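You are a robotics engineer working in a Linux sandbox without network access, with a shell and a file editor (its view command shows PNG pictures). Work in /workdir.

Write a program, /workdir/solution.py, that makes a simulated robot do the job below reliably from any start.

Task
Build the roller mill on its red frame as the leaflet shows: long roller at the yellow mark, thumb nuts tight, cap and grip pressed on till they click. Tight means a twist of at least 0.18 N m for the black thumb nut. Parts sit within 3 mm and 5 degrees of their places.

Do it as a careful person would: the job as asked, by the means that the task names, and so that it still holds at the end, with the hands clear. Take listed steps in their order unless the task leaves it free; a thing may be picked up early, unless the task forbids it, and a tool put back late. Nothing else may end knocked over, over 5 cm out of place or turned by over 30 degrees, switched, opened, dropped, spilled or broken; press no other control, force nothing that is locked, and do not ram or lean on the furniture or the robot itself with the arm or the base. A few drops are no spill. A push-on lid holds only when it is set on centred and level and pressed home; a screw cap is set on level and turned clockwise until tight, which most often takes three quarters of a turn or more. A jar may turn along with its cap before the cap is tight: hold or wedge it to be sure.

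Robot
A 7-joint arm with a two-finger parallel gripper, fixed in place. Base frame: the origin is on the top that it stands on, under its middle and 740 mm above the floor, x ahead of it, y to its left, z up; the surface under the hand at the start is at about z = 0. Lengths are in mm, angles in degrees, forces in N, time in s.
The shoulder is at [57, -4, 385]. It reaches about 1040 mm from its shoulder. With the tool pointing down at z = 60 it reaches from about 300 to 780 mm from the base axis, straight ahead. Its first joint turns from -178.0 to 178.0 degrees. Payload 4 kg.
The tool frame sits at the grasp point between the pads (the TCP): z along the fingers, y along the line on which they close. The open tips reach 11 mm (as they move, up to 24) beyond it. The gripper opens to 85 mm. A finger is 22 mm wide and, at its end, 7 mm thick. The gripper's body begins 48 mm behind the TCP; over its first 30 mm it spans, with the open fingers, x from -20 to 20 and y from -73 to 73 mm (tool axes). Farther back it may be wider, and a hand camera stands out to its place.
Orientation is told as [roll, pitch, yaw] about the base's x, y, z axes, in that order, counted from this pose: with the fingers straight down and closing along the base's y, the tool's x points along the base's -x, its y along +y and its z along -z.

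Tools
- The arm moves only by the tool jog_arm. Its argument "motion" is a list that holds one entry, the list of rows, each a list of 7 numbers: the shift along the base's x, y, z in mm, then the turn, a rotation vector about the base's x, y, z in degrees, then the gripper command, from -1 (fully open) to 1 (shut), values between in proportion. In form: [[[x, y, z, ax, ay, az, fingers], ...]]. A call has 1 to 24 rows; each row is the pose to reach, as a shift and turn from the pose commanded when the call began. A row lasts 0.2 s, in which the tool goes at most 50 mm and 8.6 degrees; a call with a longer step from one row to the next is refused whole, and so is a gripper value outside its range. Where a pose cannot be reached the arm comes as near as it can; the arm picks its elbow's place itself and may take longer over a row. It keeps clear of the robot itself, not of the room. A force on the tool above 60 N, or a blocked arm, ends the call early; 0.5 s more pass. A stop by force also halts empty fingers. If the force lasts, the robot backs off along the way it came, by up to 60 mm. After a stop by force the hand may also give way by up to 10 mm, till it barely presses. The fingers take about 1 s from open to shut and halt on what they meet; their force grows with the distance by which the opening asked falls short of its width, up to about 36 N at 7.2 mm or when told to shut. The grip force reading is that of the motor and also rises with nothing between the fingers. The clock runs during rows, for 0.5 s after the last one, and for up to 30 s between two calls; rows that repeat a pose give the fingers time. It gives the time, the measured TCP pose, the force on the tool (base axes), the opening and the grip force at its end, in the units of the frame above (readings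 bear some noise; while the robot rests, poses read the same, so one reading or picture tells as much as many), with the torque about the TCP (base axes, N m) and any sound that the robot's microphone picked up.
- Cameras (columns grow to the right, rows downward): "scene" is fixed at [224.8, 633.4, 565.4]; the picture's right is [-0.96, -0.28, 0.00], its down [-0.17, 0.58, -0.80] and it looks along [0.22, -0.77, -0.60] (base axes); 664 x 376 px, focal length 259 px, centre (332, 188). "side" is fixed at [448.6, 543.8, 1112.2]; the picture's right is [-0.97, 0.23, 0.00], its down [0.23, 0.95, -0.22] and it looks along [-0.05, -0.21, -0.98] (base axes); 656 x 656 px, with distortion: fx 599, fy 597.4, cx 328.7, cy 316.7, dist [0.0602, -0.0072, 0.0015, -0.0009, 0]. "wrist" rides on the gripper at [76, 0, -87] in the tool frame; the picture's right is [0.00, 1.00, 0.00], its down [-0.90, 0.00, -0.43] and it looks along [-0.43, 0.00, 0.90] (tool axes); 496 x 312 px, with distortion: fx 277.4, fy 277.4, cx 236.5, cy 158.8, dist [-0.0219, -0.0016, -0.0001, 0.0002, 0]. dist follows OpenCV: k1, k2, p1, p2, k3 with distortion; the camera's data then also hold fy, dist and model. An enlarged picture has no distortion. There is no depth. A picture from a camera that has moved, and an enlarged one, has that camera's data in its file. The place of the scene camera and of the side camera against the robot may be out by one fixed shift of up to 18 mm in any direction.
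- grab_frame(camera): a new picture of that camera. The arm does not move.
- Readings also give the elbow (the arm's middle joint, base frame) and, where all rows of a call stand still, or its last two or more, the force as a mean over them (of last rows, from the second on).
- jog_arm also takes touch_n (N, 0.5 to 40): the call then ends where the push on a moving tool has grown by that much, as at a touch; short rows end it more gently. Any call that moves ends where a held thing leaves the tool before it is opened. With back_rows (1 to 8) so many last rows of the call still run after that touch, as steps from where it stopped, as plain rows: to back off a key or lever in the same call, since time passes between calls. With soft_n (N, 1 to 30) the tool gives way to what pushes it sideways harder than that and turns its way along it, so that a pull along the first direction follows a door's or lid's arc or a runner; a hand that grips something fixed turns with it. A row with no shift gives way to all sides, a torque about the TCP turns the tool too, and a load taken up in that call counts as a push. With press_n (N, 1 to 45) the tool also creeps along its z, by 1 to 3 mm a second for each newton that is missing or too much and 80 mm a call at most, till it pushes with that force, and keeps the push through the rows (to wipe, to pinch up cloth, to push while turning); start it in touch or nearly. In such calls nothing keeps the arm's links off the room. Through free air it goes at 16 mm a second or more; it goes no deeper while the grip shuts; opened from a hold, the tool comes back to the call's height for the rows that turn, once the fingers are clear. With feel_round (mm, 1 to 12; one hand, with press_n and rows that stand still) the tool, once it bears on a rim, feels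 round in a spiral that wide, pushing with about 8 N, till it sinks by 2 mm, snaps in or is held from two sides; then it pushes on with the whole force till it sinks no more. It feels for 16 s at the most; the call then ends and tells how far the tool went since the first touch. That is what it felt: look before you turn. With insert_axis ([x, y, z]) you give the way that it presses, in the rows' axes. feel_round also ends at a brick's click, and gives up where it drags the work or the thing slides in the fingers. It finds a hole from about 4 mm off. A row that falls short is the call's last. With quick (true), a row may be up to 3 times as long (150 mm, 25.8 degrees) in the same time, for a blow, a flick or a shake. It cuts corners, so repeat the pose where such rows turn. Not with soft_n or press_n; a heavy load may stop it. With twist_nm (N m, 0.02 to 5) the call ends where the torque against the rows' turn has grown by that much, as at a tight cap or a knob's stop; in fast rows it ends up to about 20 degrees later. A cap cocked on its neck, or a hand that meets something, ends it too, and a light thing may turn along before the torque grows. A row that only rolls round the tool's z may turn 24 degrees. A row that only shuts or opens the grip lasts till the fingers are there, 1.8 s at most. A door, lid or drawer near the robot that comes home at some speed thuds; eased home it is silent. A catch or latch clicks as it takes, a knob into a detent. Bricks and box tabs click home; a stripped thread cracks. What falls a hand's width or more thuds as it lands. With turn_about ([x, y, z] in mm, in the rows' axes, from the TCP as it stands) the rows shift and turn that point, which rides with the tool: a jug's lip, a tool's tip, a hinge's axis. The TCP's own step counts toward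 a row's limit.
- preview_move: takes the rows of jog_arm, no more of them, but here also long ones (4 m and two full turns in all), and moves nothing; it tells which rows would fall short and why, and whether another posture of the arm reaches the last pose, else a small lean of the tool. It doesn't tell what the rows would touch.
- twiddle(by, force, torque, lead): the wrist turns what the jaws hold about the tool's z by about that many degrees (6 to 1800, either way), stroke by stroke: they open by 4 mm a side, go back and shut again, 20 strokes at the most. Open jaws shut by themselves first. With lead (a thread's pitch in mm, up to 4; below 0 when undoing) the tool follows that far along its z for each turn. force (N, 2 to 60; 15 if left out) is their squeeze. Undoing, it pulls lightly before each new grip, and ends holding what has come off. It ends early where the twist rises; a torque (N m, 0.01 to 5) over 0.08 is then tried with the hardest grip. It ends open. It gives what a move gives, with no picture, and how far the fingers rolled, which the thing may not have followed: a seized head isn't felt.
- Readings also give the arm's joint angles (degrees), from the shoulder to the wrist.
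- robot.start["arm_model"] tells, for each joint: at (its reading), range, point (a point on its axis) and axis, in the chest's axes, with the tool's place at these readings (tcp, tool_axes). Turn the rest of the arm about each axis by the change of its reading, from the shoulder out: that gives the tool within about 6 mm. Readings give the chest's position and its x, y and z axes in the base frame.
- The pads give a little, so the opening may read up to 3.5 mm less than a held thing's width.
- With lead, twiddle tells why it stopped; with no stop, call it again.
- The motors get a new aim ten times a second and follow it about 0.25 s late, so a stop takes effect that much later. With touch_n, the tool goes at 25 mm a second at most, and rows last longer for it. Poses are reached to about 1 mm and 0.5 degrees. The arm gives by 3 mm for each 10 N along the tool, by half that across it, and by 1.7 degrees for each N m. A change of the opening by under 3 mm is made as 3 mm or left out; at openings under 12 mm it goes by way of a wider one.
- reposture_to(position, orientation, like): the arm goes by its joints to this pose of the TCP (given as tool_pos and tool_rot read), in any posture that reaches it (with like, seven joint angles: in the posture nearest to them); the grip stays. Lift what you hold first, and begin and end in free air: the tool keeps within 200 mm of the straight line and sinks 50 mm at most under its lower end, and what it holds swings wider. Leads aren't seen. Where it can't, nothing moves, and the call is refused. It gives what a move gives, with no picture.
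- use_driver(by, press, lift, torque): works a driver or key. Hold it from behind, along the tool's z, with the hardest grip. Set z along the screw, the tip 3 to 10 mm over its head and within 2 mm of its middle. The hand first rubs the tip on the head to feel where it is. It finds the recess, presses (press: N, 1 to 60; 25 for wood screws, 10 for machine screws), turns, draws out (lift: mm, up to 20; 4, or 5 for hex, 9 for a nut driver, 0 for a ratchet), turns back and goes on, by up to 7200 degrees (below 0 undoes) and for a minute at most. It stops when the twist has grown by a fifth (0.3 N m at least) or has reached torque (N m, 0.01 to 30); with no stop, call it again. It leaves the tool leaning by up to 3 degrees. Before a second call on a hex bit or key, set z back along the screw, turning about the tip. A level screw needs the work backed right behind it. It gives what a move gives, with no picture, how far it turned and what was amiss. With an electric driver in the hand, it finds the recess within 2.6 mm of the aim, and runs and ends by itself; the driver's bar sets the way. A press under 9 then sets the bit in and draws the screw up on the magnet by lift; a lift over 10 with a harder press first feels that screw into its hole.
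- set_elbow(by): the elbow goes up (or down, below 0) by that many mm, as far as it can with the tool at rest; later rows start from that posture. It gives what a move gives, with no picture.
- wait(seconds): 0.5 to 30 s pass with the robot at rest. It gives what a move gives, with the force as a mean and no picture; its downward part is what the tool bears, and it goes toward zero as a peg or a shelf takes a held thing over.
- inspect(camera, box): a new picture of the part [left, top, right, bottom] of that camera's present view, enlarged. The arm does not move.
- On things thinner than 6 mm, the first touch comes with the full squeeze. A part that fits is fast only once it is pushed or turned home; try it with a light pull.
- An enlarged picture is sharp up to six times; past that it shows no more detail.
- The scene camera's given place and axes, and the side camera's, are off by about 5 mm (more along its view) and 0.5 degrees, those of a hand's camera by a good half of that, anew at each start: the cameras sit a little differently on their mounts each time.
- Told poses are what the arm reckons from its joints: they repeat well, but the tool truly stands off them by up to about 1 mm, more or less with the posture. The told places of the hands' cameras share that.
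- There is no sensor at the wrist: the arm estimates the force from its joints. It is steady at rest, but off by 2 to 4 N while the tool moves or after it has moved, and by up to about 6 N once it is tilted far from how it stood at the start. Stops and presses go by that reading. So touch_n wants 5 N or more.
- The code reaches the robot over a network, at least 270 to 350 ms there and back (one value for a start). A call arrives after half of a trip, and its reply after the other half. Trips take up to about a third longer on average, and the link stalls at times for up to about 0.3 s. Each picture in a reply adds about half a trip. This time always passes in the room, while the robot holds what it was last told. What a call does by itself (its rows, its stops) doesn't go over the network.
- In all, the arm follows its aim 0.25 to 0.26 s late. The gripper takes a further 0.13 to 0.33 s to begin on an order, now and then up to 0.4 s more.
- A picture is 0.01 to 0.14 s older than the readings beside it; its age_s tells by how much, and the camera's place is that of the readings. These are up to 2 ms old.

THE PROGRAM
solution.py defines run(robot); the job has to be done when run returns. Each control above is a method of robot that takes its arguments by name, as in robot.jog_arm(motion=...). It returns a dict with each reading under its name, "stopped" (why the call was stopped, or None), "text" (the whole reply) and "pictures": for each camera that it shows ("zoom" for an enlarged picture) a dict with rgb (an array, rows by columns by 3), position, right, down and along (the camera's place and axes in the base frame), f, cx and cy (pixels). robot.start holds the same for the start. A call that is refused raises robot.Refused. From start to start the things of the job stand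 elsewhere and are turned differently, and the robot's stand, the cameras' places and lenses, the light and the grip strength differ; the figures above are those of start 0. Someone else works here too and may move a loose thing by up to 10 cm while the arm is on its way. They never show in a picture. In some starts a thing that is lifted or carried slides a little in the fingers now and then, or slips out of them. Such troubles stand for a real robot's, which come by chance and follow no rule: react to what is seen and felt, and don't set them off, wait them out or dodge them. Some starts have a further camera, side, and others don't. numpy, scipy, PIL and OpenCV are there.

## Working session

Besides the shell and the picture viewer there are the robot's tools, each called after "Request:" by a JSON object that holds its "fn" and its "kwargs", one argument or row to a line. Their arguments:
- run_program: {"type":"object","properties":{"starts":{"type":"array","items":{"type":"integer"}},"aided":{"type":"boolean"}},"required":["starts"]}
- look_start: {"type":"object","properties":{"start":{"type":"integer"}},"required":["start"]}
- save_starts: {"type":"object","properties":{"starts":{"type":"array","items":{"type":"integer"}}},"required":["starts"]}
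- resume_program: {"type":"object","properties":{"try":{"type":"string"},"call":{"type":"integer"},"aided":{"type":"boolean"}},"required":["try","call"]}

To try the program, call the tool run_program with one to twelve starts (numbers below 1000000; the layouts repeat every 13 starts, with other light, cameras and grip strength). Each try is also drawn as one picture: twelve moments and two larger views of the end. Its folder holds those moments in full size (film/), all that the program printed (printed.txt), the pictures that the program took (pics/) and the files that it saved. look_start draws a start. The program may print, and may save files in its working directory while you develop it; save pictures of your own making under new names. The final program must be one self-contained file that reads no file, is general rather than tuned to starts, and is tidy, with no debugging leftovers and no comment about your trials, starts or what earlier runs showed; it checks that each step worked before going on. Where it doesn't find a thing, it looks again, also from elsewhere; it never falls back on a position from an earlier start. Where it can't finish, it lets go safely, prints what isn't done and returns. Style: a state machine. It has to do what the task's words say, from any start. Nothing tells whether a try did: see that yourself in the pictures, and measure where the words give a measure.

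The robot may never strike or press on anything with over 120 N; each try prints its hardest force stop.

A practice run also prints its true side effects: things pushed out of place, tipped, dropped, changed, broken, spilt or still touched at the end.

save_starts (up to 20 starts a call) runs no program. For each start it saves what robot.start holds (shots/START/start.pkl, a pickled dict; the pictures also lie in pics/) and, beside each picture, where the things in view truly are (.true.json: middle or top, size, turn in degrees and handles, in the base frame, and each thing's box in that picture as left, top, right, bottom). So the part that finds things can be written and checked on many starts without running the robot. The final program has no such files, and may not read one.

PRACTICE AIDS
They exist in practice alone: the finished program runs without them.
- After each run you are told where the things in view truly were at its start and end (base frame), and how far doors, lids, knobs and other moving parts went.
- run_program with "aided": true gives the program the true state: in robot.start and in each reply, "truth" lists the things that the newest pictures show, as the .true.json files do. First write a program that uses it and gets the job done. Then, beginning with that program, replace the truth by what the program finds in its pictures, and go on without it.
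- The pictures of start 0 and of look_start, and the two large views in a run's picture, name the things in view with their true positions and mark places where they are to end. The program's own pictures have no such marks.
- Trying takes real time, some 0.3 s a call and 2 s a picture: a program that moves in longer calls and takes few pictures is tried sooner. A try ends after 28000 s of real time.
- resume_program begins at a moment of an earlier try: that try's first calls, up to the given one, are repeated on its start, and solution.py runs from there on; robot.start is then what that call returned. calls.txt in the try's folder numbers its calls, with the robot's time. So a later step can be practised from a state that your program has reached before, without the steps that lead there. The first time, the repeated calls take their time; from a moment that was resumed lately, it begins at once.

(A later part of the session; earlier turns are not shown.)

```bash
cd /workdir; ls runs | tail -4; for s in 1 2 4 7; do echo == $s; W=130 dev/lg 21_$s "identify|found|mounting|close|travel|ends|pads|board|leaflet|STATE|plan|settle|frame|refit|sight|  load [0-9]" | head -64; done
```

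```text
021_start1
021_start2
021_start4
021_start7
== 1
[69]   no route to [-113.81   -3.1   419.12] [-132.97  -20.14    0.    124.97   23.99   83.55 -111.54]
[69]   no route to [-94.41  13.08 419.12] [-127.36  -31.87    0.    129.68   25.12   84.03  -95.7 ]
[69]   no route to [-109.17  -10.51  348.32] [-131.82  -19.89   30.    130.76   10.65   66.99   96.11]
[69]   no route to [-94.22 -36.19 410.59] [-166.79  -20.97    0.    121.57   -0.     79.4   106.79]
[69]   no route to [-95.13  13.51 511.11] [-127.9   -31.71    0.    112.81   25.31   98.95  -88.11]
[94]   lowered to [ 0.02 -0.18  4.77] above 4.5 F [0.3 0.1 1.1]
[96]   check 53 bush at the marked side match 0.73 by [-0.1  -0.11  0.96] [-0.05  0.3  -0.  ]
[102] TROUBLE the part can't be fitted as it is held
[102] TROUBLE the part can't be fitted as it is held
[102] TROUBLE the part can't be fitted as it is held
[119]   lowered to [0.44 0.12 4.37] above 4.5 F [0.  0.6 1.3]
[121]   check 63 bush at the other side match 0.75 by [0.19 0.08 0.5 ] [-0.05 -0.03 -0.  ]
[140]   lowered to [-0.14  0.45  0.41] above -0.0 F [-0.5  0.8  2.6]
[142]   check 70 cheek panel at the marked side match 0.85 by [-0.09  0.35 -0.59] [0.01 0.2  0.13]
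[161]   lowered to [-0.27 -0.04 -0.24] above -0.0 F [0.5 0.7 3. ]
[164]   check 77 cheek panel at the other side match 0.51 by [-0.01 -0.08  0.27] [0.03 0.07 0.18]
[187]   lowered to [-0.8   0.3   1.05] above -0.0 F [-2.3  1.2 -0.2]
[190]   check 84 long roller match 0.67 by [-0.34  0.46  1.51] [-0.25 -0.01  0.01]
[210]   lowered to [ 0.11 -0.48  0.55] above 0.0 F [0.1 0.8 1.5]
[214]   check 91 short roller match 0.6 by [ 0.51 -0.34  1.83] [ 0.17  0.19 -0.01]
[232]   lowered to [ 0.27 -0.07  1.33] above 1.0 F [0.2 0.2 1.6]
[235]   check 98 washer on the long roller match 0.81 by [-0.06 -0.05  0.9 ] [-1.47  2.11  0.  ]
[235] TROUBLE the part does not sit in its place
[256]   lowered to [-0.08  0.06  1.05] above 1.0 F [-0.2  1.4  2.6]
[259]   check 105 washer on the long roller match 0.8 by [-0.04 -0.    1.05] [-1.13  2.59 -0.  ]
[259] TROUBLE the part does not sit in its place
[266]   load poor 107 0.36
[280]   lowered to [0.14 0.46 0.79] above 0.0 F [-0.1  1.2  3.4]
[283]   check 113 washer on the long roller match 0.81 by [0.53 0.33 0.81] [-0.37  2.54 -0.01]
[283] TROUBLE the part does not sit in its place
[291]   load poor 115 0.41
[303]   lowered to [0.42 0.01 0.7 ] above 0.0 F [-0.8  0.4  3.6]
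[306]   check 121 washer on the long roller match 0.79 by [0.7  0.15 0.53] [-0.07  0.51  0.  ]
[326]   lowered to [1.04 0.07 1.61] above 1.0 F [-1.7  1.2  4.2]
[328]   check 128 washer on the short roller match 0.78 by [0.82 0.1  0.78] [-0.98  2.31 -0.01]
[351]   lowered to [ 0.92 -0.31  1.55] above 0.0 F [ 1.7 -0.1  4.5]
[356]   lowered to [ 0.7  -0.24  1.33] above 0.0 F [-1.8 -0.2  2.6]
[359]   check 135 spacer tube at the marked side match 0.69 by [ 0.92 -0.21  2.73] [0.04 0.43 0.  ]
[359] TROUBLE the part does not sit in its place
[380]   lowered to [1.51 0.84 1.56] above -0.0 F [2.  0.9 6. ]
[389]   lowered to [1.03 0.97 1.17] above -0.0 F [-1.5  0.2 11. ]
[393]   check 142 spacer tube at the marked side match 0.63 by [0.4  0.65 0.4 ] [-0.02 -0.21 -0.01]
[413]   lowered to [ 0.36 -0.39  1.22] above 0.0 F [ 0.9 -0.5  4.7]
[417]   check 149 spacer tube at the other side match 0.61 by [ 0.11 -0.01 -1.58] [ 0.06 -0.02  0.  ]
[438]   lowered to [0.36 0.18 1.  ] above 0.0 F [-0.4 -0.5 -0.3]
[441]   check 156 bearing plate match 0.87 by [-0.1   0.34 -0.65] [ 0.02  0.22 -0.27]
[461]   lowered to [-0.08  0.12  4.02] above 4.5 F [1.8 0.6 1.2]
[464]   check 163 upper bush on the long roller match 0.8 by [ 0.1  -0.09  0.75] [0.05 0.22 0.  ]
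[481]   lowered to [0.31 0.24 4.8 ] above 4.5 F [0.8 0.4 1.6]
[484]   check 170 upper bush on the short roller match 0.77 by [0.26 0.32 1.3 ] [0.08 0.25 0.  ]
[502]   nut rests at [ 0.05 -0.06  7.55]
[526]   nut now at [-1.37  0.02  4.75] l_pos: [456.0, 220.2, 150.0]
tool_rot: [0.7, 0.7, -0.1]
wrist_force: [0.3, 0.0, 0.9]
mean force: [0.46, -0.18, 0.89]
moment: [-0.12, 0.11, -0.07]
finger_gap: 41.2
grip_force: 0.1
joint angles: [59.3, 47.6, 49.3, 105.2, -47.5, 50.9, -166.5]
elbow: [227.1, 266.0, 665.1]
chest position: [-0.0, 0.0, 384.6]
chest axes: [[1.0, 0.0, 0.0], [0.0, 1.0, 0.0], [0.0, 0.0, 1.0]]
fingers rolled: 930.0
strokes: 6
== 2
[85]   lowered to [0.33 0.24 1.08] above 1.0 F [ 2.1 -0.4 -1.7]
[86]   check 49 bush at the marked side match 0.63 by [ 0.18 -0.01  0.65] [-0.01  0.07  0.  ]
[101]   lowered to [-0.24  0.18  4.24] above 4.5 F [ 1.  -0.5 -0.9]
[103]   check 56 bush at the other side match 0.68 by [-0.34  0.14  0.33] [ 0.27 -0.99 -0.01]
[121]   lowered to [-0.29 -0.16  0.13] above 0.0 F [-1.3  1.  -1.2]
[123]   check 63 cheek panel at the marked side match 0.81 by [-0.3  -0.15 -1.16] [0.02 0.03 0.07]
[130]   no route to [350.73 219.57 149.08] [ 33.15  35.33   0.   114.88  -7.72  36.75 153.43]
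[130] TROUBLE there is no free way for the part
[130]   no route to [350.73 219.57 149.08] [ 33.15  35.33   0.   114.88  -7.72  36.75 153.43]
[130] TROUBLE there is no free way for the part
[130]   no route to [350.73 219.57 149.08] [ 33.15  35.33   0.   114.88  -7.72  36.75 153.43]
[130] TROUBLE there is no free way for the part
[130] TROUBLE there is no place to put the part down
[130]   no route to [350.73 219.57 149.08] [ 33.15  35.33   0.   114.88  -7.72  36.75 153.43]
[130] TROUBLE there is no free way for the part
[130]   no route to [350.73 219.57 149.08] [ 33.15  35.33   0.   114.88  -7.72  36.75 153.43]
[130] TROUBLE there is no free way for the part
[130] TROUBLE there is no place to put the part down
[130]   no route to [350.73 219.57 149.08] [ 33.15  35.33   0.   114.88  -7.72  36.75 153.43]
[130] TROUBLE there is no free way for the part
[130]   no route to [350.73 219.57 149.08] [ 33.15  35.33   0.   114.88  -7.72  36.75 153.43]
[130] TROUBLE there is no free way for the part
[131] TROUBLE there is no place to put the part down
[131]   no route to [350.73 219.57 149.08] [ 33.15  35.33   0.   114.88  -7.72  36.75 153.43]
[131] TROUBLE there is no free way for the part
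[131]   no route to [350.73 219.57 149.08] [ 33.15  35.33   0.   114.88  -7.72  36.75 153.43]
[131] TROUBLE there is no free way for the part
[131] TROUBLE there is no place to put the part down
[131]   no route to [350.73 219.57 149.08] [ 33.15  35.33   0.   114.88  -7.72  36.75 153.43]
[131] TROUBLE there is no free way for the part
[131]   no route to [350.73 219.57 149.08] [ 33.15  35.33   0.   114.88  -7.72  36.75 153.43]
[131] TROUBLE there is no free way for the part
[131] TROUBLE there is no place to put the part down
[131]   no route to [350.73 219.57 149.08] [ 33.15  35.33   0.   114.88  -7.72  36.75 153.43]
[131] TROUBLE there is no free way for the part
[131]   no route to [350.73 219.57 149.08] [ 33.15  35.33   0.   114.88  -7.72  36.75 153.43]
[131] TROUBLE there is no free way for the part
[131] TROUBLE there is no place to put the part down
[131]   no route to [350.73 219.57 149.08] [ 33.15  35.33   0.   114.88  -7.72  36.75 153.43]
[131] TROUBLE there is no free way for the part
[132]   no route to [350.73 219.57 149.08] [ 33.15  35.33   0.   114.88  -7.72  36.75 153.43]
[132] TROUBLE there is no free way for the part
[132] TROUBLE there is no place to put the part down
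[132]   no route to [350.73 219.57 149.08] [ 33.15  35.33   0.   114.88  -7.72  36.75 153.43]
[132] TROUBLE there is no free way for the part
[132]   no route to [350.73 219.57 149.08] [ 33.15  35.33   0.   114.88  -7.72  36.75 153.43]
[132] TROUBLE there is no free way for the part
[132] TROUBLE there is no place to put the part down
== 4
[63]   no route to [-163.26   46.74  349.5 ] [-161.55   -0.18    0.    124.18   23.27   70.13 -129.19]
[63]   no route to [-163.6    40.93  348.22] [-155.63   -8.35   30.    124.5     4.68   62.82   83.22]
[63]   no route to [-113.33   55.82  418.5 ] [-151.97  -26.18    0.    127.85   25.52   78.6   -93.22]
[63]   no route to [-137.49   47.15  418.5 ] [-154.96  -14.8     0.    121.97   24.43   80.63 -110.75]
[63]   no route to [-137.41   46.62  349.5 ] [-154.8    -9.8     0.    132.46   26.37   66.68 -117.78]
[91]   lowered to [0.13 0.24 1.5 ] above 1.0 F [0.  0.9 1.7]
[92]   check 55 bush at the marked side match 0.67 by [0.07 0.47 0.71] [0.1 0.4 0. ]
[95] TROUBLE the part is no longer there
[111]   lowered to [0.12 0.01 1.37] above 1.0 F [0.  0.5 1.3]
[113]   check 65 bush at the other side match 0.71 by [0.07 0.13 0.46] [ 0.03 -0.03 -0.  ]
[131]   lowered to [-0.31 -0.17  0.78] above -0.0 F [ 0.7 -0.7  0.8]
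[133]   check 72 cheek panel at the marked side match 0.8 by [-0.26 -0.28 -0.45] [ 0.09 -0.   -0.31]
[150]   lowered to [-0.23 -0.4   0.01] above 0.0 F [0.8 0.4 2. ]
[152]   check 79 cheek panel at the other side match 0.91 by [-0.39 -0.43 -0.97] [ 0.01  0.32 -0.05]
[175]   lowered to [0.47 0.15 1.03] above 0.0 F [ 1.6 -0.9 -0.2]
[178]   check 86 long roller match 0.67 by [0.49 0.08 1.07] [-0.24  0.04  0.  ]
[198]   lowered to [0.07 0.54 0.97] above 0.0 F [-0.1  0.5 -1.1]
[201]   check 93 short roller match 0.6 by [-0.06  0.15  1.08] [ 0.06  0.29 -0.01]
[221]   lowered to [0.48 0.15 1.07] above 1.0 F [1.1 0.  1.7]
[224]   check 100 washer on the long roller match 0.77 by [0.58 0.34 0.59] [-0.48  2.56 -0.01]
[224] TROUBLE the part does not sit in its place
[231]   load poor 102 0.32
[243]   lowered to [0.55 0.3  0.4 ] above 0.0 F [ 2.5 -0.8  3.5]
[245]   check 108 washer on the long roller match 0.77 by [0.55 0.34 0.51] [ 0.35 -2.96 -0.01]
[245] TROUBLE the part does not sit in its place
[261]   lowered to [0.33 0.02 0.87] above -0.0 F [0.7 0.3 1.7]
[264]   check 115 washer on the long roller match 0.79 by [ 0.47 -0.14  0.41] [-0.12  0.39  0.  ]
[270]   load poor 117 0.46
[277]   load poor 119 0.55
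[288]   lowered to [0.43 0.32 0.66] above 1.0 F [-0.2  2.4  2.4]
[291]   check 124 washer on the short roller match 0.77 by [0.68 0.19 0.36] [ 0.34 -2.44 -0.01]
[314]   lowered to [0.41 0.41 0.89] above 0.0 F [1.9 0.3 2.1]
[318]   check 131 spacer tube at the marked side match 0.79 by [0.94 0.24 3.42] [ 0.01  0.54 -0.01]
[318] TROUBLE the part does not sit in its place
[325]   load poor 133 0.5
[343]   lowered to [ 0.48 -0.1   0.6 ] above 0.0 F [4.  1.6 3.7]
[347]   check 139 spacer tube at the marked side match 0.76 by [ 0.93 -0.07  3.3 ] [-0.06  0.47 -0.01]
[347] TROUBLE the part does not sit in its place
[355]   load poor 141 0.49
[371]   lowered to [1.02 0.7  1.05] above 0.0 F [4.2 3.  3.9]
[374]   check 147 spacer tube at the marked side match 0.71 by [ 0.87  0.94 -0.04] [ 0.26 -0.4  -0.  ]
[395]   lowered to [ 0.04 -0.63  1.42] above 0.0 F [2.1 0.1 5.5]
[399]   check 154 spacer tube at the other side match 0.65 by [ 0.12 -0.15 -0.05] [-0.21 -0.24 -0.01]
[407]   no route to [341.51 269.93 225.29] [ 31.62  41.05   0.    90.52 -15.99  74.9  -23.69]
[407] TROUBLE there is no free way for the part
[407] TROUBLE there is no place to put the part down
[407]   no route to [341.51 269.93 225.29] [ 31.62  41.05   0.    90.52 -15.99  74.9  -23.69]
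[407] TROUBLE there is no free way for the part
[407]   no route to [341.51 269.93 225.29] [ 31.62  41.05   0.    90.52 -15.99  74.9  -23.69]
[407] TROUBLE there is no free way for the part
[407] TROUBLE there is no place to put the part down
[407]   no route to [341.51 269.93 225.29] [ 31.62  41.05   0.    90.52 -15.99  74.9  -23.69]
[407] TROUBLE there is no free way for the part
[407]   no route to [341.51 269.93 225.29] [ 31.62  41.05   0.    90.52 -15.99  74.9  -23.69]
[407] TROUBLE there is no free way for the part
[407] TROUBLE there is no place to put the part down
[408]   no route to [341.51 269.93 225.29] [ 31.62  41.05   0.    90.52 -15.99  74.9  -23.69]
[408] TROUBLE there is no free way for the part
[408]   no route to [341.51 269.93 225.29] [ 31.62  41.05   0.    90.52 -15.99  74.9  -23.69]
[408] TROUBLE there is no free way for the part
[408] TROUBLE there is no place to put the part down
[408]   no route to [341.51 269.93 225.29] [ 31.62  41.05   0.    90.52 -15.99  74.9  -23.69]
[408] TROUBLE there is no free way for the part
[408]   no route to [341.51 269.93 225.29] [ 31.62  41.05   0.    90.52 -15.99  74.9  -23.69]
== 7
[86]   lowered to [ 0.01 -0.51  1.29] above 1.0 F [ 0.8 -0.3  0.6]
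[87]   check 47 bush at the marked side match 0.6 by [-0.02 -0.41  0.93] [ 0.04  0.43 -0.  ]
[108]   lowered to [0.15 0.38 2.77] above 2.5 F [ 2.8  1.2 -2.2]
[110]   check 54 bush at the other side match 0.67 by [0.04 0.02 0.55] [-0.14  0.39  0.  ]
[126]   lowered to [ 0.03  0.36 -0.27] above 0.0 F [ 0.1 -1.5 -0.6]
[128]   check 61 cheek panel at the marked side match 0.8 by [ 0.07  0.21 -1.16] [-0.07  0.22 -0.06]
[135]   no route to [345.09 270.03 149.85] [ 43.38  34.28   0.   116.12  -0.17  29.53 -43.4 ]
[135] TROUBLE there is no free way for the part
[135]   no route to [345.09 270.03 149.85] [ 43.38  34.28   0.   116.12  -0.17  29.53 -43.4 ]
[135] TROUBLE there is no free way for the part
[135]   no route to [345.09 270.03 149.85] [ 43.38  34.28   0.   116.12  -0.17  29.53 -43.4 ]
[135] TROUBLE there is no free way for the part
[135] TROUBLE there is no place to put the part down
[135]   no route to [345.09 270.03 149.85] [ 43.38  34.28   0.   116.12  -0.17  29.53 -43.4 ]
[135] TROUBLE there is no free way for the part
[136]   no route to [345.09 270.03 149.85] [ 43.38  34.28   0.   116.12  -0.17  29.53 -43.4 ]
[136] TROUBLE there is no free way for the part
[136] TROUBLE there is no place to put the part down
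[136]   no route to [345.09 270.03 149.85] [ 43.38  34.28   0.   116.12  -0.17  29.53 -43.4 ]
[136] TROUBLE there is no free way for the part
[136]   no route to [345.09 270.03 149.85] [ 43.38  34.28   0.   116.12  -0.17  29.53 -43.4 ]
[136] TROUBLE there is no free way for the part
[136] TROUBLE there is no place to put the part down
[136]   no route to [345.09 270.03 149.85] [ 43.38  34.28   0.   116.12  -0.17  29.53 -43.4 ]
[136] TROUBLE there is no free way for the part
[136]   no route to [345.09 270.03 149.85] [ 43.38  34.28   0.   116.12  -0.17  29.53 -43.4 ]
[136] TROUBLE there is no free way for the part
[136] TROUBLE there is no place to put the part down
[136]   no route to [345.09 270.03 149.85] [ 43.38  34.28   0.   116.12  -0.17  29.53 -43.4 ]
[136] TROUBLE there is no free way for the part
[137]   no route to [345.09 270.03 149.85] [ 43.38  34.28   0.   116.12  -0.17  29.53 -43.4 ]
[137] TROUBLE there is no free way for the part
[137] TROUBLE there is no place to put the part down
[137]   no route to [345.09 270.03 149.85] [ 43.38  34.28   0.   116.12  -0.17  29.53 -43.4 ]
[137] TROUBLE there is no free way for the part
[137]   no route to [345.09 270.03 149.85] [ 43.38  34.28   0.   116.12  -0.17  29.53 -43.4 ]
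[137] TROUBLE there is no free way for the part
[137] TROUBLE there is no place to put the part down
[137]   no route to [345.09 270.03 149.85] [ 43.38  34.28   0.   116.12  -0.17  29.53 -43.4 ]
[137] TROUBLE there is no free way for the part
[137]   no route to [345.09 270.03 149.85] [ 43.38  34.28   0.   116.12  -0.17  29.53 -43.4 ]
[137] TROUBLE there is no free way for the part
[137] TROUBLE there is no place to put the part down
[137]   no route to [345.09 270.03 149.85] [ 43.38  34.28   0.   116.12  -0.17  29.53 -43.4 ]
[137] TROUBLE there is no free way for the part
[138]   no route to [345.09 270.03 149.85] [ 43.38  34.28   0.   116.12  -0.17  29.53 -43.4 ]
[138] TROUBLE there is no free way for the part
[138] TROUBLE there is no place to put the part down
```

```bash
cd /workdir && wc -l src/* dev/* && cat build.sh && cat src/a_* src/b_* src/c_*
```

```text
    94 src/a_geometry.py
   136 src/b_shape.py
   184 src/c_models.py
   171 src/d_fit.py
    48 src/e_kin.py
   100 src/f_world.py
   195 src/g_arm.py
   306 src/h_find.py
   188 src/i_plan.py
    37 src/j_steps.py
    85 src/k_mill.py
   282 src/l_job.py
    70 dev/debug.py
     0 dev/fix8.pkl
     0 dev/fix8b.pkl
    10 dev/lay.py
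     4 dev/lg
    39 dev/lib.py
    11 dev/m1.py
    13 dev/m10.py
    15 dev/m11.py
    15 dev/m12.py
    13 dev/m13.py
    15 dev/m2.py
    30 dev/m3.py
     7 dev/m4.py
    29 dev/m5.py
    37 dev/m6.py
    14 dev/m7.py
    12 dev/m8.py
     6 dev/m9.py
    61 dev/meas.py
    13 dev/mont.py
    11 dev/ov.py
    15 dev/ov2.py
    18 dev/p1.py
    19 dev/p2.py
    28 dev/p3.py
    14 dev/res.py
    10 dev/s1.py
     8 dev/show.py
     5 dev/t1.py
     5 dev/t2.py
     7 dev/t3.py
    15 dev/t4.py
    33 dev/t5.py
    35 dev/x0.py
    33 dev/x1.py
    34 dev/x2.py
    22 dev/x3.py
    15 dev/x4.py
    26 dev/x5.py
  2593 total
#!/bin/bash
# build.sh [final | extra.py ...]
cd /workdir
if [ "$1" = final ]; then cat src/[a-z]_*.py | grep -v '#D$' > solution.py
else cat src/a_*.py dev/debug.py src/[b-z]_*.py "$@" > solution.py; fi
python -m py_compile solution.py && wc -l solution.py
"""Builds the roller mill from its leaflet, as a state machine.

Lengths are in mm, angles in degrees, forces in N. Poses are 4 x 4 matrices.
Every thing is found by fitting the edges of its model to pictures of the hand camera.
"""
from copy import copy
from dataclasses import dataclass
from enum import Enum, auto
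from functools import cached_property, lru_cache
from itertools import chain, islice, product

import cv2
import numpy as np
from scipy.spatial.transform import Rotation

# ---------------------------------------------------------------- geometry

UP = np.array([0.0, 0.0, 1.0])


def rigid(turn=None, at=(0, 0, 0)):
    pose = np.eye(4)
    pose[:3, 3] = at
    if turn is not None:
        pose[:3, :3] = turn
    return pose


def shift(x=0.0, y=0.0, z=0.0):
    return rigid(at=(x, y, z))


def spin(x=0.0, y=0.0, z=0.0):
    """A turn by this rotation vector."""
    return rigid(cv2.Rodrigues(np.radians([float(x), y, z]))[0])


def nudge(six):
    return shift(*six[:3]) @ spin(*six[3:])


def inverse(pose):
    return rigid(pose[:3, :3].T, -pose[:3, :3].T @ pose[:3, 3])


def apply(pose, points):
    return np.asarray(points, float) @ pose[:3, :3].T + pose[:3, 3]


def rotvec(pose):
    return Rotation.from_matrix(pose[:3, :3]).as_rotvec(degrees=True)


def rotvec_between(poses, pose):
    return Rotation.from_matrix(poses[:, :3, :3] @ pose[:3, :3].T).as_rotvec(degrees=True)


def norm(vector):
    return np.linalg.norm(vector, axis=-1)


def unit(vector):
    return np.asarray(vector, float) / np.maximum(norm(vector), 1e-9)[..., None]


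def wrap(angle, period=360.0):
    return (angle + period / 2) % period - period / 2


def bearing(vector):
    return np.degrees(np.arctan2(vector[1], vector[0]))


def heading(angle):
    return np.array([np.cos(np.radians(angle)), np.sin(np.radians(angle)), 0.0])


def angle_between(a, b):
    return np.degrees(np.arccos(np.clip(unit(a) @ unit(b), -1, 1)))


def swing(a, b):
    """The shortest turn that takes direction a to direction b."""
    return spin(*(unit(np.cross(a, b)) * angle_between(a, b)))


def turned_about(pose, point, turn):
    return shift(*point) @ turn @ shift(*-np.asarray(point)) @ pose


def steps(low, high, step):
    return np.linspace(low, high, max(2, int(abs(high - low) / step + 1.87)))


# ---------------------------------------------------------------- shapes


class Shape:
    """A model made of upright cylinders and blocks, with the edges that a picture shows of it."""

    def __init__(self, step=1.0):
        self.step = step
        self.cylinders, self.blocks, self.flanks = [], [], []
        self.points, self.tangents = np.zeros((0, 3)), np.zeros((0, 3))

    def trace(self, points, tangents):
        self.points = np.vstack([self.points, points])
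        self.tangents = np.vstack([self.tangents, np.broadcast_to(tangents, points.shape)])
        return self

    def line(self, a, b):
        a, b = np.array(a, float), np.array(b, float)
        count = max(2, int(norm(b - a) / self.step + 0.37))
        return self.trace(a + np.outer((np.arange(count) + 0.5) / count, b - a), unit(b - a))

    def outline(self, corners, z):
        for a, b in zip(corners, np.roll(corners, 1, axis=0)):
            self.line((*a, z), (*b, z))
        return self

    def rectangle(self, x0, x1, y0, y1, z):
        return self.outline([(x0, y0), (x1, y0), (x1, y1), (x0, y1)], z)

    def hexagon(self, flats, z, down_to=None):
        """A hexagon with a corner on the x axis."""
        corners = [heading(60 * k)[:2] * flats / np.sqrt(3) for k in range(6)]
        for corner in corners if down_to is not None else ():
            self.line((*corner, z), (*corner, down_to))
        return self.outline(corners, z)

    def ring(self, radius, z, x=0.0, y=0.0):
        count = max(20, int(2 * np.pi * radius / self.step))
        radial = np.array([heading(a) for a in np.arange(count) * 360 / count])
        return self.trace(radial * radius + (x, y, z), np.cross(UP, radial))

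    def core(self, radius, z0, z1, x=0.0, y=0.0):
        self.cylinders.append((x, y, radius, z0, z1))
        return self

    def cylinder(self, radius, z0, z1, x=0.0, y=0.0, top=0.0, foot=0.0):
        """A cylinder whose ends may be bevelled."""
        self.flanks.append((x, y, radius, z0 + foot, z1 - top))
        self.core(radius, z0 + foot, z1 - top, x, y)
        self.ring(radius, z0 + foot, x, y).ring(radius, z1 - top, x, y)
        if top:
            self.core(radius - top, z1 - top, z1, x, y).ring(radius - top, z1, x, y)
        if foot:
            self.core(radius - foot, z0, z0 + foot, x, y).ring(radius - foot, z0, x, y)
        return self

    def solid(self, x0, x1, y0, y1, z0, z1):
        self.blocks.append(np.sort([(x0, y0, z0), (x1, y1, z1)], axis=0))
        return self

    def block(self, x0, x1, y0, y1, z0, z1):
        for x, y in product((x0, x1), (y0, y1)):
            self.line((x, y, z0), (x, y, z1))
        return self.solid(x0, x1, y0, y1, z0, z1).rectangle(x0, x1, y0, y1, z0).rectangle(x0, x1, y0, y1, z1)

    def edges(self, eye):
        """Points and directions of the edges that are seen from this place."""
        points, tangents = [self.points], [self.tangents]
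        for x, y, radius, z0, z1 in self.flanks:
            away = eye[:2] - (x, y)
            if norm(away) > 1.2 * radius:
                heights = steps(z0, z1, self.step)[1:-1]
                for side in (-1, 1):
                    rim = heading(bearing(away) + side * np.degrees(np.arccos(radius / norm(away))))
                    points.append(rim * radius + (x, y, 0) + np.outer(heights, UP))
                    tangents.append(np.tile(UP, (len(heights), 1)))
        points, tangents = np.vstack(points), np.vstack(tangents)
        seen = ~self.hides(points, eye) & (abs(np.sum(unit(eye - points) * tangents, axis=1)) < 0.97)
        return points[seen], tangents[seen]

    def hides(self, points, eye, grow=-0.08):
        """Whether the shape lies between each point and the eye."""
        ray = eye - points
        ray[ray == 0] = 1e-9
        hidden = np.zeros(len(points), bool)
        for low, high in self.blocks:
            a, b = (low - grow - points) / ray, (high + grow - points) / ray
            hidden |= np.maximum(np.minimum(a, b).max(1), 0) < np.minimum(np.maximum(a, b).min(1), 1)
        square = np.sum(ray[:, :2] ** 2, axis=1)
        for x, y, radius, z0, z1 in self.cylinders:
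            off = points[:, :2] - (x, y)
            nearest = -np.sum(off * ray[:, :2], axis=1) / square
            half = np.sqrt(np.maximum(nearest ** 2 - (np.sum(off ** 2, axis=1) - (radius + grow) ** 2) / square, 0))
            a, b = (z0 - grow - points[:, 2]) / ray[:, 2], (z1 + grow - points[:, 2]) / ray[:, 2]
            enter = np.maximum(np.maximum(nearest - half, np.minimum(a, b)), 0)
            hidden |= enter < np.minimum(np.minimum(nearest + half, np.maximum(a, b)), 1)
        return hidden

    def distance(self, points):
        """How far each point lies outside the shape."""
        columns = np.ascontiguousarray(points.T)
        gaps = [abs(columns - (low + high)[:, None] / 2) - (high - low)[:, None] / 2 for low, high in self.blocks]
        gaps += [np.array([np.hypot(columns[0] - x, columns[1] - y) - radius, abs(columns[2] - (z0 + z1) / 2) - (z1 - z0) / 2])
                 for x, y, radius, z0, z1 in self.cylinders]
        return np.min([np.sqrt(np.sum(np.maximum(gap, 0) ** 2, axis=0)) + np.minimum(gap.max(0), 0) for gap in gaps], axis=0)

    @cached_property
    def hulls(self):
        """For each solid, points that span it."""
        circle = np.array([heading(a) for a in range(0, 360, 20)])
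        return [np.array(list(product(*box.T))) for box in self.blocks] + [
            np.vstack([circle * radius + (x, y, z0), circle * radius + (x, y, z1)])
            for x, y, radius, z0, z1 in self.cylinders]

    @cached_property
    def ball(self):
        """The middle and the radius of a ball round the shape."""
        corners = np.vstack(self.hulls)
        middle = (corners.min(0) + corners.max(0)) / 2
        return middle, norm(corners - middle).max() + 1

    @cached_property
    def skin(self):
        """Points all over the surface."""
        step, patches = max(3.0, 2 * self.step), []
        for (low, high), face in product(self.blocks, range(3)):
            axes = [(low[k], high[k]) if k == face else steps(low[k], high[k], step) for k in range(3)]
            patches.append(np.stack(np.meshgrid(*axes), -1).reshape(-1, 3))
        for x, y, radius, z0, z1 in self.cylinders:
            circle = np.array([heading(a) for a in steps(0, 360, min(30, np.degrees(step / radius)))])
            patches += [circle * radius + (x, y, z) for z in steps(z0, z1, step)]
            patches += [circle * r + (x, y, z) for r in steps(0, radius, 2 * step)[1:-1] for z in (z0, z1)]
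        points = np.vstack(patches)
        return points[self.distance(points) > -0.5]


# ---------------------------------------------------------------- the things of the job

HOLE, SLOT, ROD, CRANK_PIN = 17.0, 41.5, 66.0, 66.3
MARK = [(20.9, 39, 14.3), (17, 43, 14.3), (25, 43, 14.3)]  # points of the yellow mark on the frame
LEAFLET_LEAN = 30


@dataclass(eq=False)
class Kind:
    """A sort of thing. Its z axis is the one that points up in the finished mill."""
    name: str
    shape: Shape
    pinches: tuple = ()  # where the pads may take it: (x, lowest z, highest z, width along y)
    tilts: tuple = (0,)  # the turns about y at which it rests on a level top
    period: int = 0  # the turn about z after which it looks the same; 0 for a round thing
    warm: bool = False  # bronze, wood, yellow or red, rather than grey
    black: bool = False
    balance: float = None  # the height of a heavy thing's centre of mass: held far beside it, the thing swings
    berth: float = 0.0  # the room that the hand always leaves it

    @cached_property
    def corners(self):
        return np.vstack(self.shape.hulls)

    @cached_property
    def middle(self):
        return (self.corners.min(0) + self.corners.max(0)) / 2

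    @cached_property
    def size(self):
        return np.ptp(self.corners, axis=0)

    def resting(self, tilt):
        """Its pose on a level top, with its middle over the origin."""
        pose = spin(y=tilt) @ shift(*-self.middle)
        return shift(z=-apply(pose, self.corners)[:, 2].min()) @ pose


@dataclass(eq=False)
class Thing:
    kind: Kind
    pose: np.ndarray
    loose: bool = True

    @property
    def middle(self):
        return apply(self.pose, self.kind.middle)

    @property
    def corners(self):
        return apply(self.pose, self.kind.corners)

    @property
    def tilt(self):
        return angle_between(self.pose[:3, 2], UP)


def frame_shape():
    """The frame on its board; the yellow mark lies at +x, +y."""
    shape = Shape(1.5).solid(-110, 110, -50, 50, 0, 14).rectangle(-109.7, 109.7, -49.7, 49.7, 14)
    shape.solid(-83, 83, -28.9, 28.9, 14, 30).rectangle(-83, 83, -28.9, 28.9, 30).solid(-131, 131, -12, 12, 0, 4)
    for side in (-1, 1):
        shape.ring(8.5, 30, side * HOLE).core(4, 30, 125.3, side * ROD).ring(3.05, 126.3, side * ROD)
        x = side * SLOT
        shape.solid(x - 5.7, x + 5.7, -28.3, 28.3, 30, 41.5).rectangle(x - 5.7, x + 5.7, -28.3, 28.3, 41.5)
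        shape.rectangle(x - 3.05, x + 3.05, -25.5, 25.5, 41.5)
    return shape.rectangle(6, 35.8, 31.6, 47.5, 14.3).outline([(20.9, 32.3), (9.2, 46.4), (32.6, 46.4)], 14.3)


def tray_shape():
    shape = Shape(2).solid(-110, 110, -95, 95, 0, 28).rectangle(-110, 110, -95, 95, 28)
    for x in (-80, -25):
        shape.ring(9, 28, x, 60).ring(9, 28, x, 5).ring(6, 28, x, -60)
    for y in (60, 5):
        shape.core(7, 28, 36, 30, y).core(3.4, 36, 43.7, 30, y).core(3.4, 28, 50, 85, y)
    return shape.solid(29, 41, -84, -26, 28, 40).solid(79, 91, -84, -26, 28, 40)


def leaflet_shape():
    """The leaflet's sheet, with z up along it and y toward its reader."""
    shape = Shape(5).solid(-210, 210, -130, 0, 0, 297)
    for x in (-210, 210):
        shape.line((x, 0, 0), (x, 0, 297))
    return shape.line((-210, 0, 0), (210, 0, 0)).line((-210, 0, 297), (210, 0, 297))


def roller_shape(hexagon_top):
    shape = Shape(0.8).cylinder(5, 0, 14).cylinder(16.2, 14, 74, top=1, foot=1).cylinder(5, 74, 100.3)
    return shape.core(4.6, 100.3, hexagon_top)


def shaft_end(hexagon_top):
    """The hexagon of a roller's shaft, which shows how the roller is turned."""
    return Shape(0.4).core(4.2, 100, hexagon_top - 1.1).hexagon(8.66, hexagon_top - 1, 102)


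def gear_shape():
    tooth = [(13.55, -2.8, 0), (19.65, -1.05, 0), (19.65, 1.05, 0), (13.55, 2.8, 0)]
    teeth = np.vstack([apply(spin(z=30 * k), tooth) for k in range(12)])[:, :2]
    return Shape(0.6).core(19.6, 0, 8).outline(teeth, 8).cylinder(9.55, 8, 20).hexagon(9.05, 20)


def crank_shape():
    shape = Shape(0.8).cylinder(10.55, 0, 10).cylinder(4, 9, 36, CRANK_PIN, top=0.75).solid(8, 75.7, -6.5, 6.5, 0, 8.9)
    for a, b in (((9, -6.55), (75.8, -6.55)), ((75.8, -6.55), (75.8, 6.55)), ((75.8, 6.55), (9, 6.55))):
        shape.line((*a, 8.9), (*b, 8.9))
    return shape.outline([heading(30 + 60 * k)[:2] * 5.22 for k in range(6)], 10)


def plate_shape():
    shape = Shape(1.2).solid(-83, 83, -28, 28, 0, 12).rectangle(-83, 83, -28, 28, 12)
    for side in (-1, 1):
        shape.ring(8.5, 12, side * HOLE).ring(4.7, 12, side * ROD)
    return shape


FRAME = Kind("frame", frame_shape(), period=360)
TRAY = Kind("tray", tray_shape(), period=360)
LEAFLET = Kind("leaflet", leaflet_shape(), period=360, berth=6)
BUSH = Kind("bush", Shape(0.6).cylinder(8, 0, 10.5, foot=1).cylinder(11, 10.5, 18, top=0.5).ring(6.55, 18).ring(5.6, 0),
            ((0, 11, 17.6, 22), (0, 1, 10, 16)), (0, 73, 180), warm=True)
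PANEL = Kind("cheek panel", Shape(1.2).block(-2.4, 2.4, -24.9, 24.9, 0, 73.3), ((0, 50, 72, 50),), (0, 90), 180)
ROLLER_PINCHES = ((0, 77, 112, 10), (0, 37, 59, 32.4))
LONG_ROLLER = Kind("long roller", roller_shape(129).cylinder(3.4, 129, 138, top=0.75), ROLLER_PINCHES, (0, 90), balance=48)
SHORT_ROLLER = Kind("short roller", roller_shape(119).ring(3.6, 119), ROLLER_PINCHES, (0, 90), balance=47)
WASHER = Kind("washer", Shape(0.6).cylinder(11.9, 0, 5).ring(6.1, 5), ((0, 0, 5, 24),))
TUBE = Kind("spacer tube", Shape(0.8).cylinder(7.9, 0, 74).ring(4.6, 74).ring(4.6, 0), ((0, 50, 73, 16),), (0, 90))
PLATE = Kind("bearing plate", plate_shape(), ((0, 1.5, 12, 56), (-30, 1.5, 12, 56), (30, 1.5, 12, 56)), period=180, warm=True)
NUT = Kind("thumb nut", Shape(0.6).cylinder(9, 0, 4.6).cylinder(14.1, 4.6, 16.2, top=0.5).ring(4.85, 16.2).ring(4.85, 0),
           ((0, 5, 15.6, 28.5),), (0, 90, 180), black=True)
GEAR = Kind("gear", gear_shape(), ((0, 9.5, 20, 19),), period=60)
CRANK = Kind("crank", crank_shape(), ((24, 1.3, 8.9, 13),), period=360)
CAP = Kind("cap", Shape(0.6).cylinder(9.55, 0, 13.8, top=2).ring(4, 0), ((0, 1.3, 11.6, 19),), (0, 90, 180), warm=True)
GRIP = Kind("grip", Shape(0.7).cylinder(11.05, 0, 40.1, top=3, foot=1).ring(5.3, 0).ring(11.05, 28.1),
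            ((0, 12, 36, 22),), (0, 90, 180), warm=True)

MIRRORS = (LONG_ROLLER, SHORT_ROLLER, TUBE)  # their flanks take on the colours round them
SHAFT_ENDS = {LONG_ROLLER: shaft_end(130).cylinder(3.4, 130, 138, top=0.75),
              SHORT_ROLLER: shaft_end(119).hexagon(6.65, 119)}
TRAY_PLACES = [(WASHER, (30, 60, 36.3)), (WASHER, (30, 5, 36.3)), (TUBE, (85, 60, 28)), (TUBE, (85, 5, 28)),
               (PANEL, (35, -55, 28)), (PANEL, (85, -55, 28))]

# ---------------------------------------------------------------- the robot's own shape

STAND = Kind("stand", Shape(20).solid(-92, 122, -136, 217, 68, 102).core(122, 0, 68).core(52, 100, 300, 58)
             .core(30, 100, 1500, -58, 170).core(47, 100, 112, -58, 170).core(48, 810, 1500, -5, 165), berth=4)
HAND_BODY = (Shape(4.5).solid(-22, 22, -77, 77, -102, -51).core(43, -170, -98).core(50, -340, -170)
             .solid(-59, -30, -19, 19, -170, -83).solid(38, 102, -16, 16, -170, -84).solid(30, 80, -49, 49, -178, -140))
CAMERA_ON_HAND = np.array([76.0, 0.0, -87.0])


def tip(gap):
    """How far the fingertips reach beyond the TCP."""
    return np.sqrt(57.15 ** 2 - (gap / 2 - 6.2) ** 2) - 32.75


@lru_cache(maxsize=None)
def fingers(gap):
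    shape, inner, end = Shape(1.5), gap / 2, tip(gap)
    for side in (-1, 1):
        shape.solid(-11, 11, side * inner, side * (inner + 7), end - 38, end)
        shape.solid(-8, 8, side * (inner + 7), side * (inner + 13), end - 38, end - 6.5)
        shape.solid(-14, 14, side * (inner + 1), side * (inner + 20), -50, end - 38)
        shape.solid(-14, 14, side * (inner + 20), side * (inner + 33), -50, end - 43)
        shape.solid(-15, 15, side * (inner + 33), side * min(inner + 52, 76), -51, end - 54)
    return shape.solid(-20, 20, -26, 26, -51, -48)


@lru_cache(maxsize=None)
def hand_points(gap):
    return np.vstack([fingers(gap).skin, HAND_BODY.skin])


def pad_sides(gap):
    """The grey sides of the pads, which the hand camera sees in every picture."""
    shape, end = Shape(1.0), tip(gap)
    for side in (-1, 1):
        for out in (1.85, 7.0):
            shape.line((11, side * (gap / 2 + out), end - 36), (11, side * (gap / 2 + out), end - 5))
        for z in (end - 36.95, end - 2.6):
            shape.trace(np.array([(11, side * (gap / 2 + out), z) for out in np.linspace(2.4, 6.4, 20)]), (0, 1, 0))
    return shape
```

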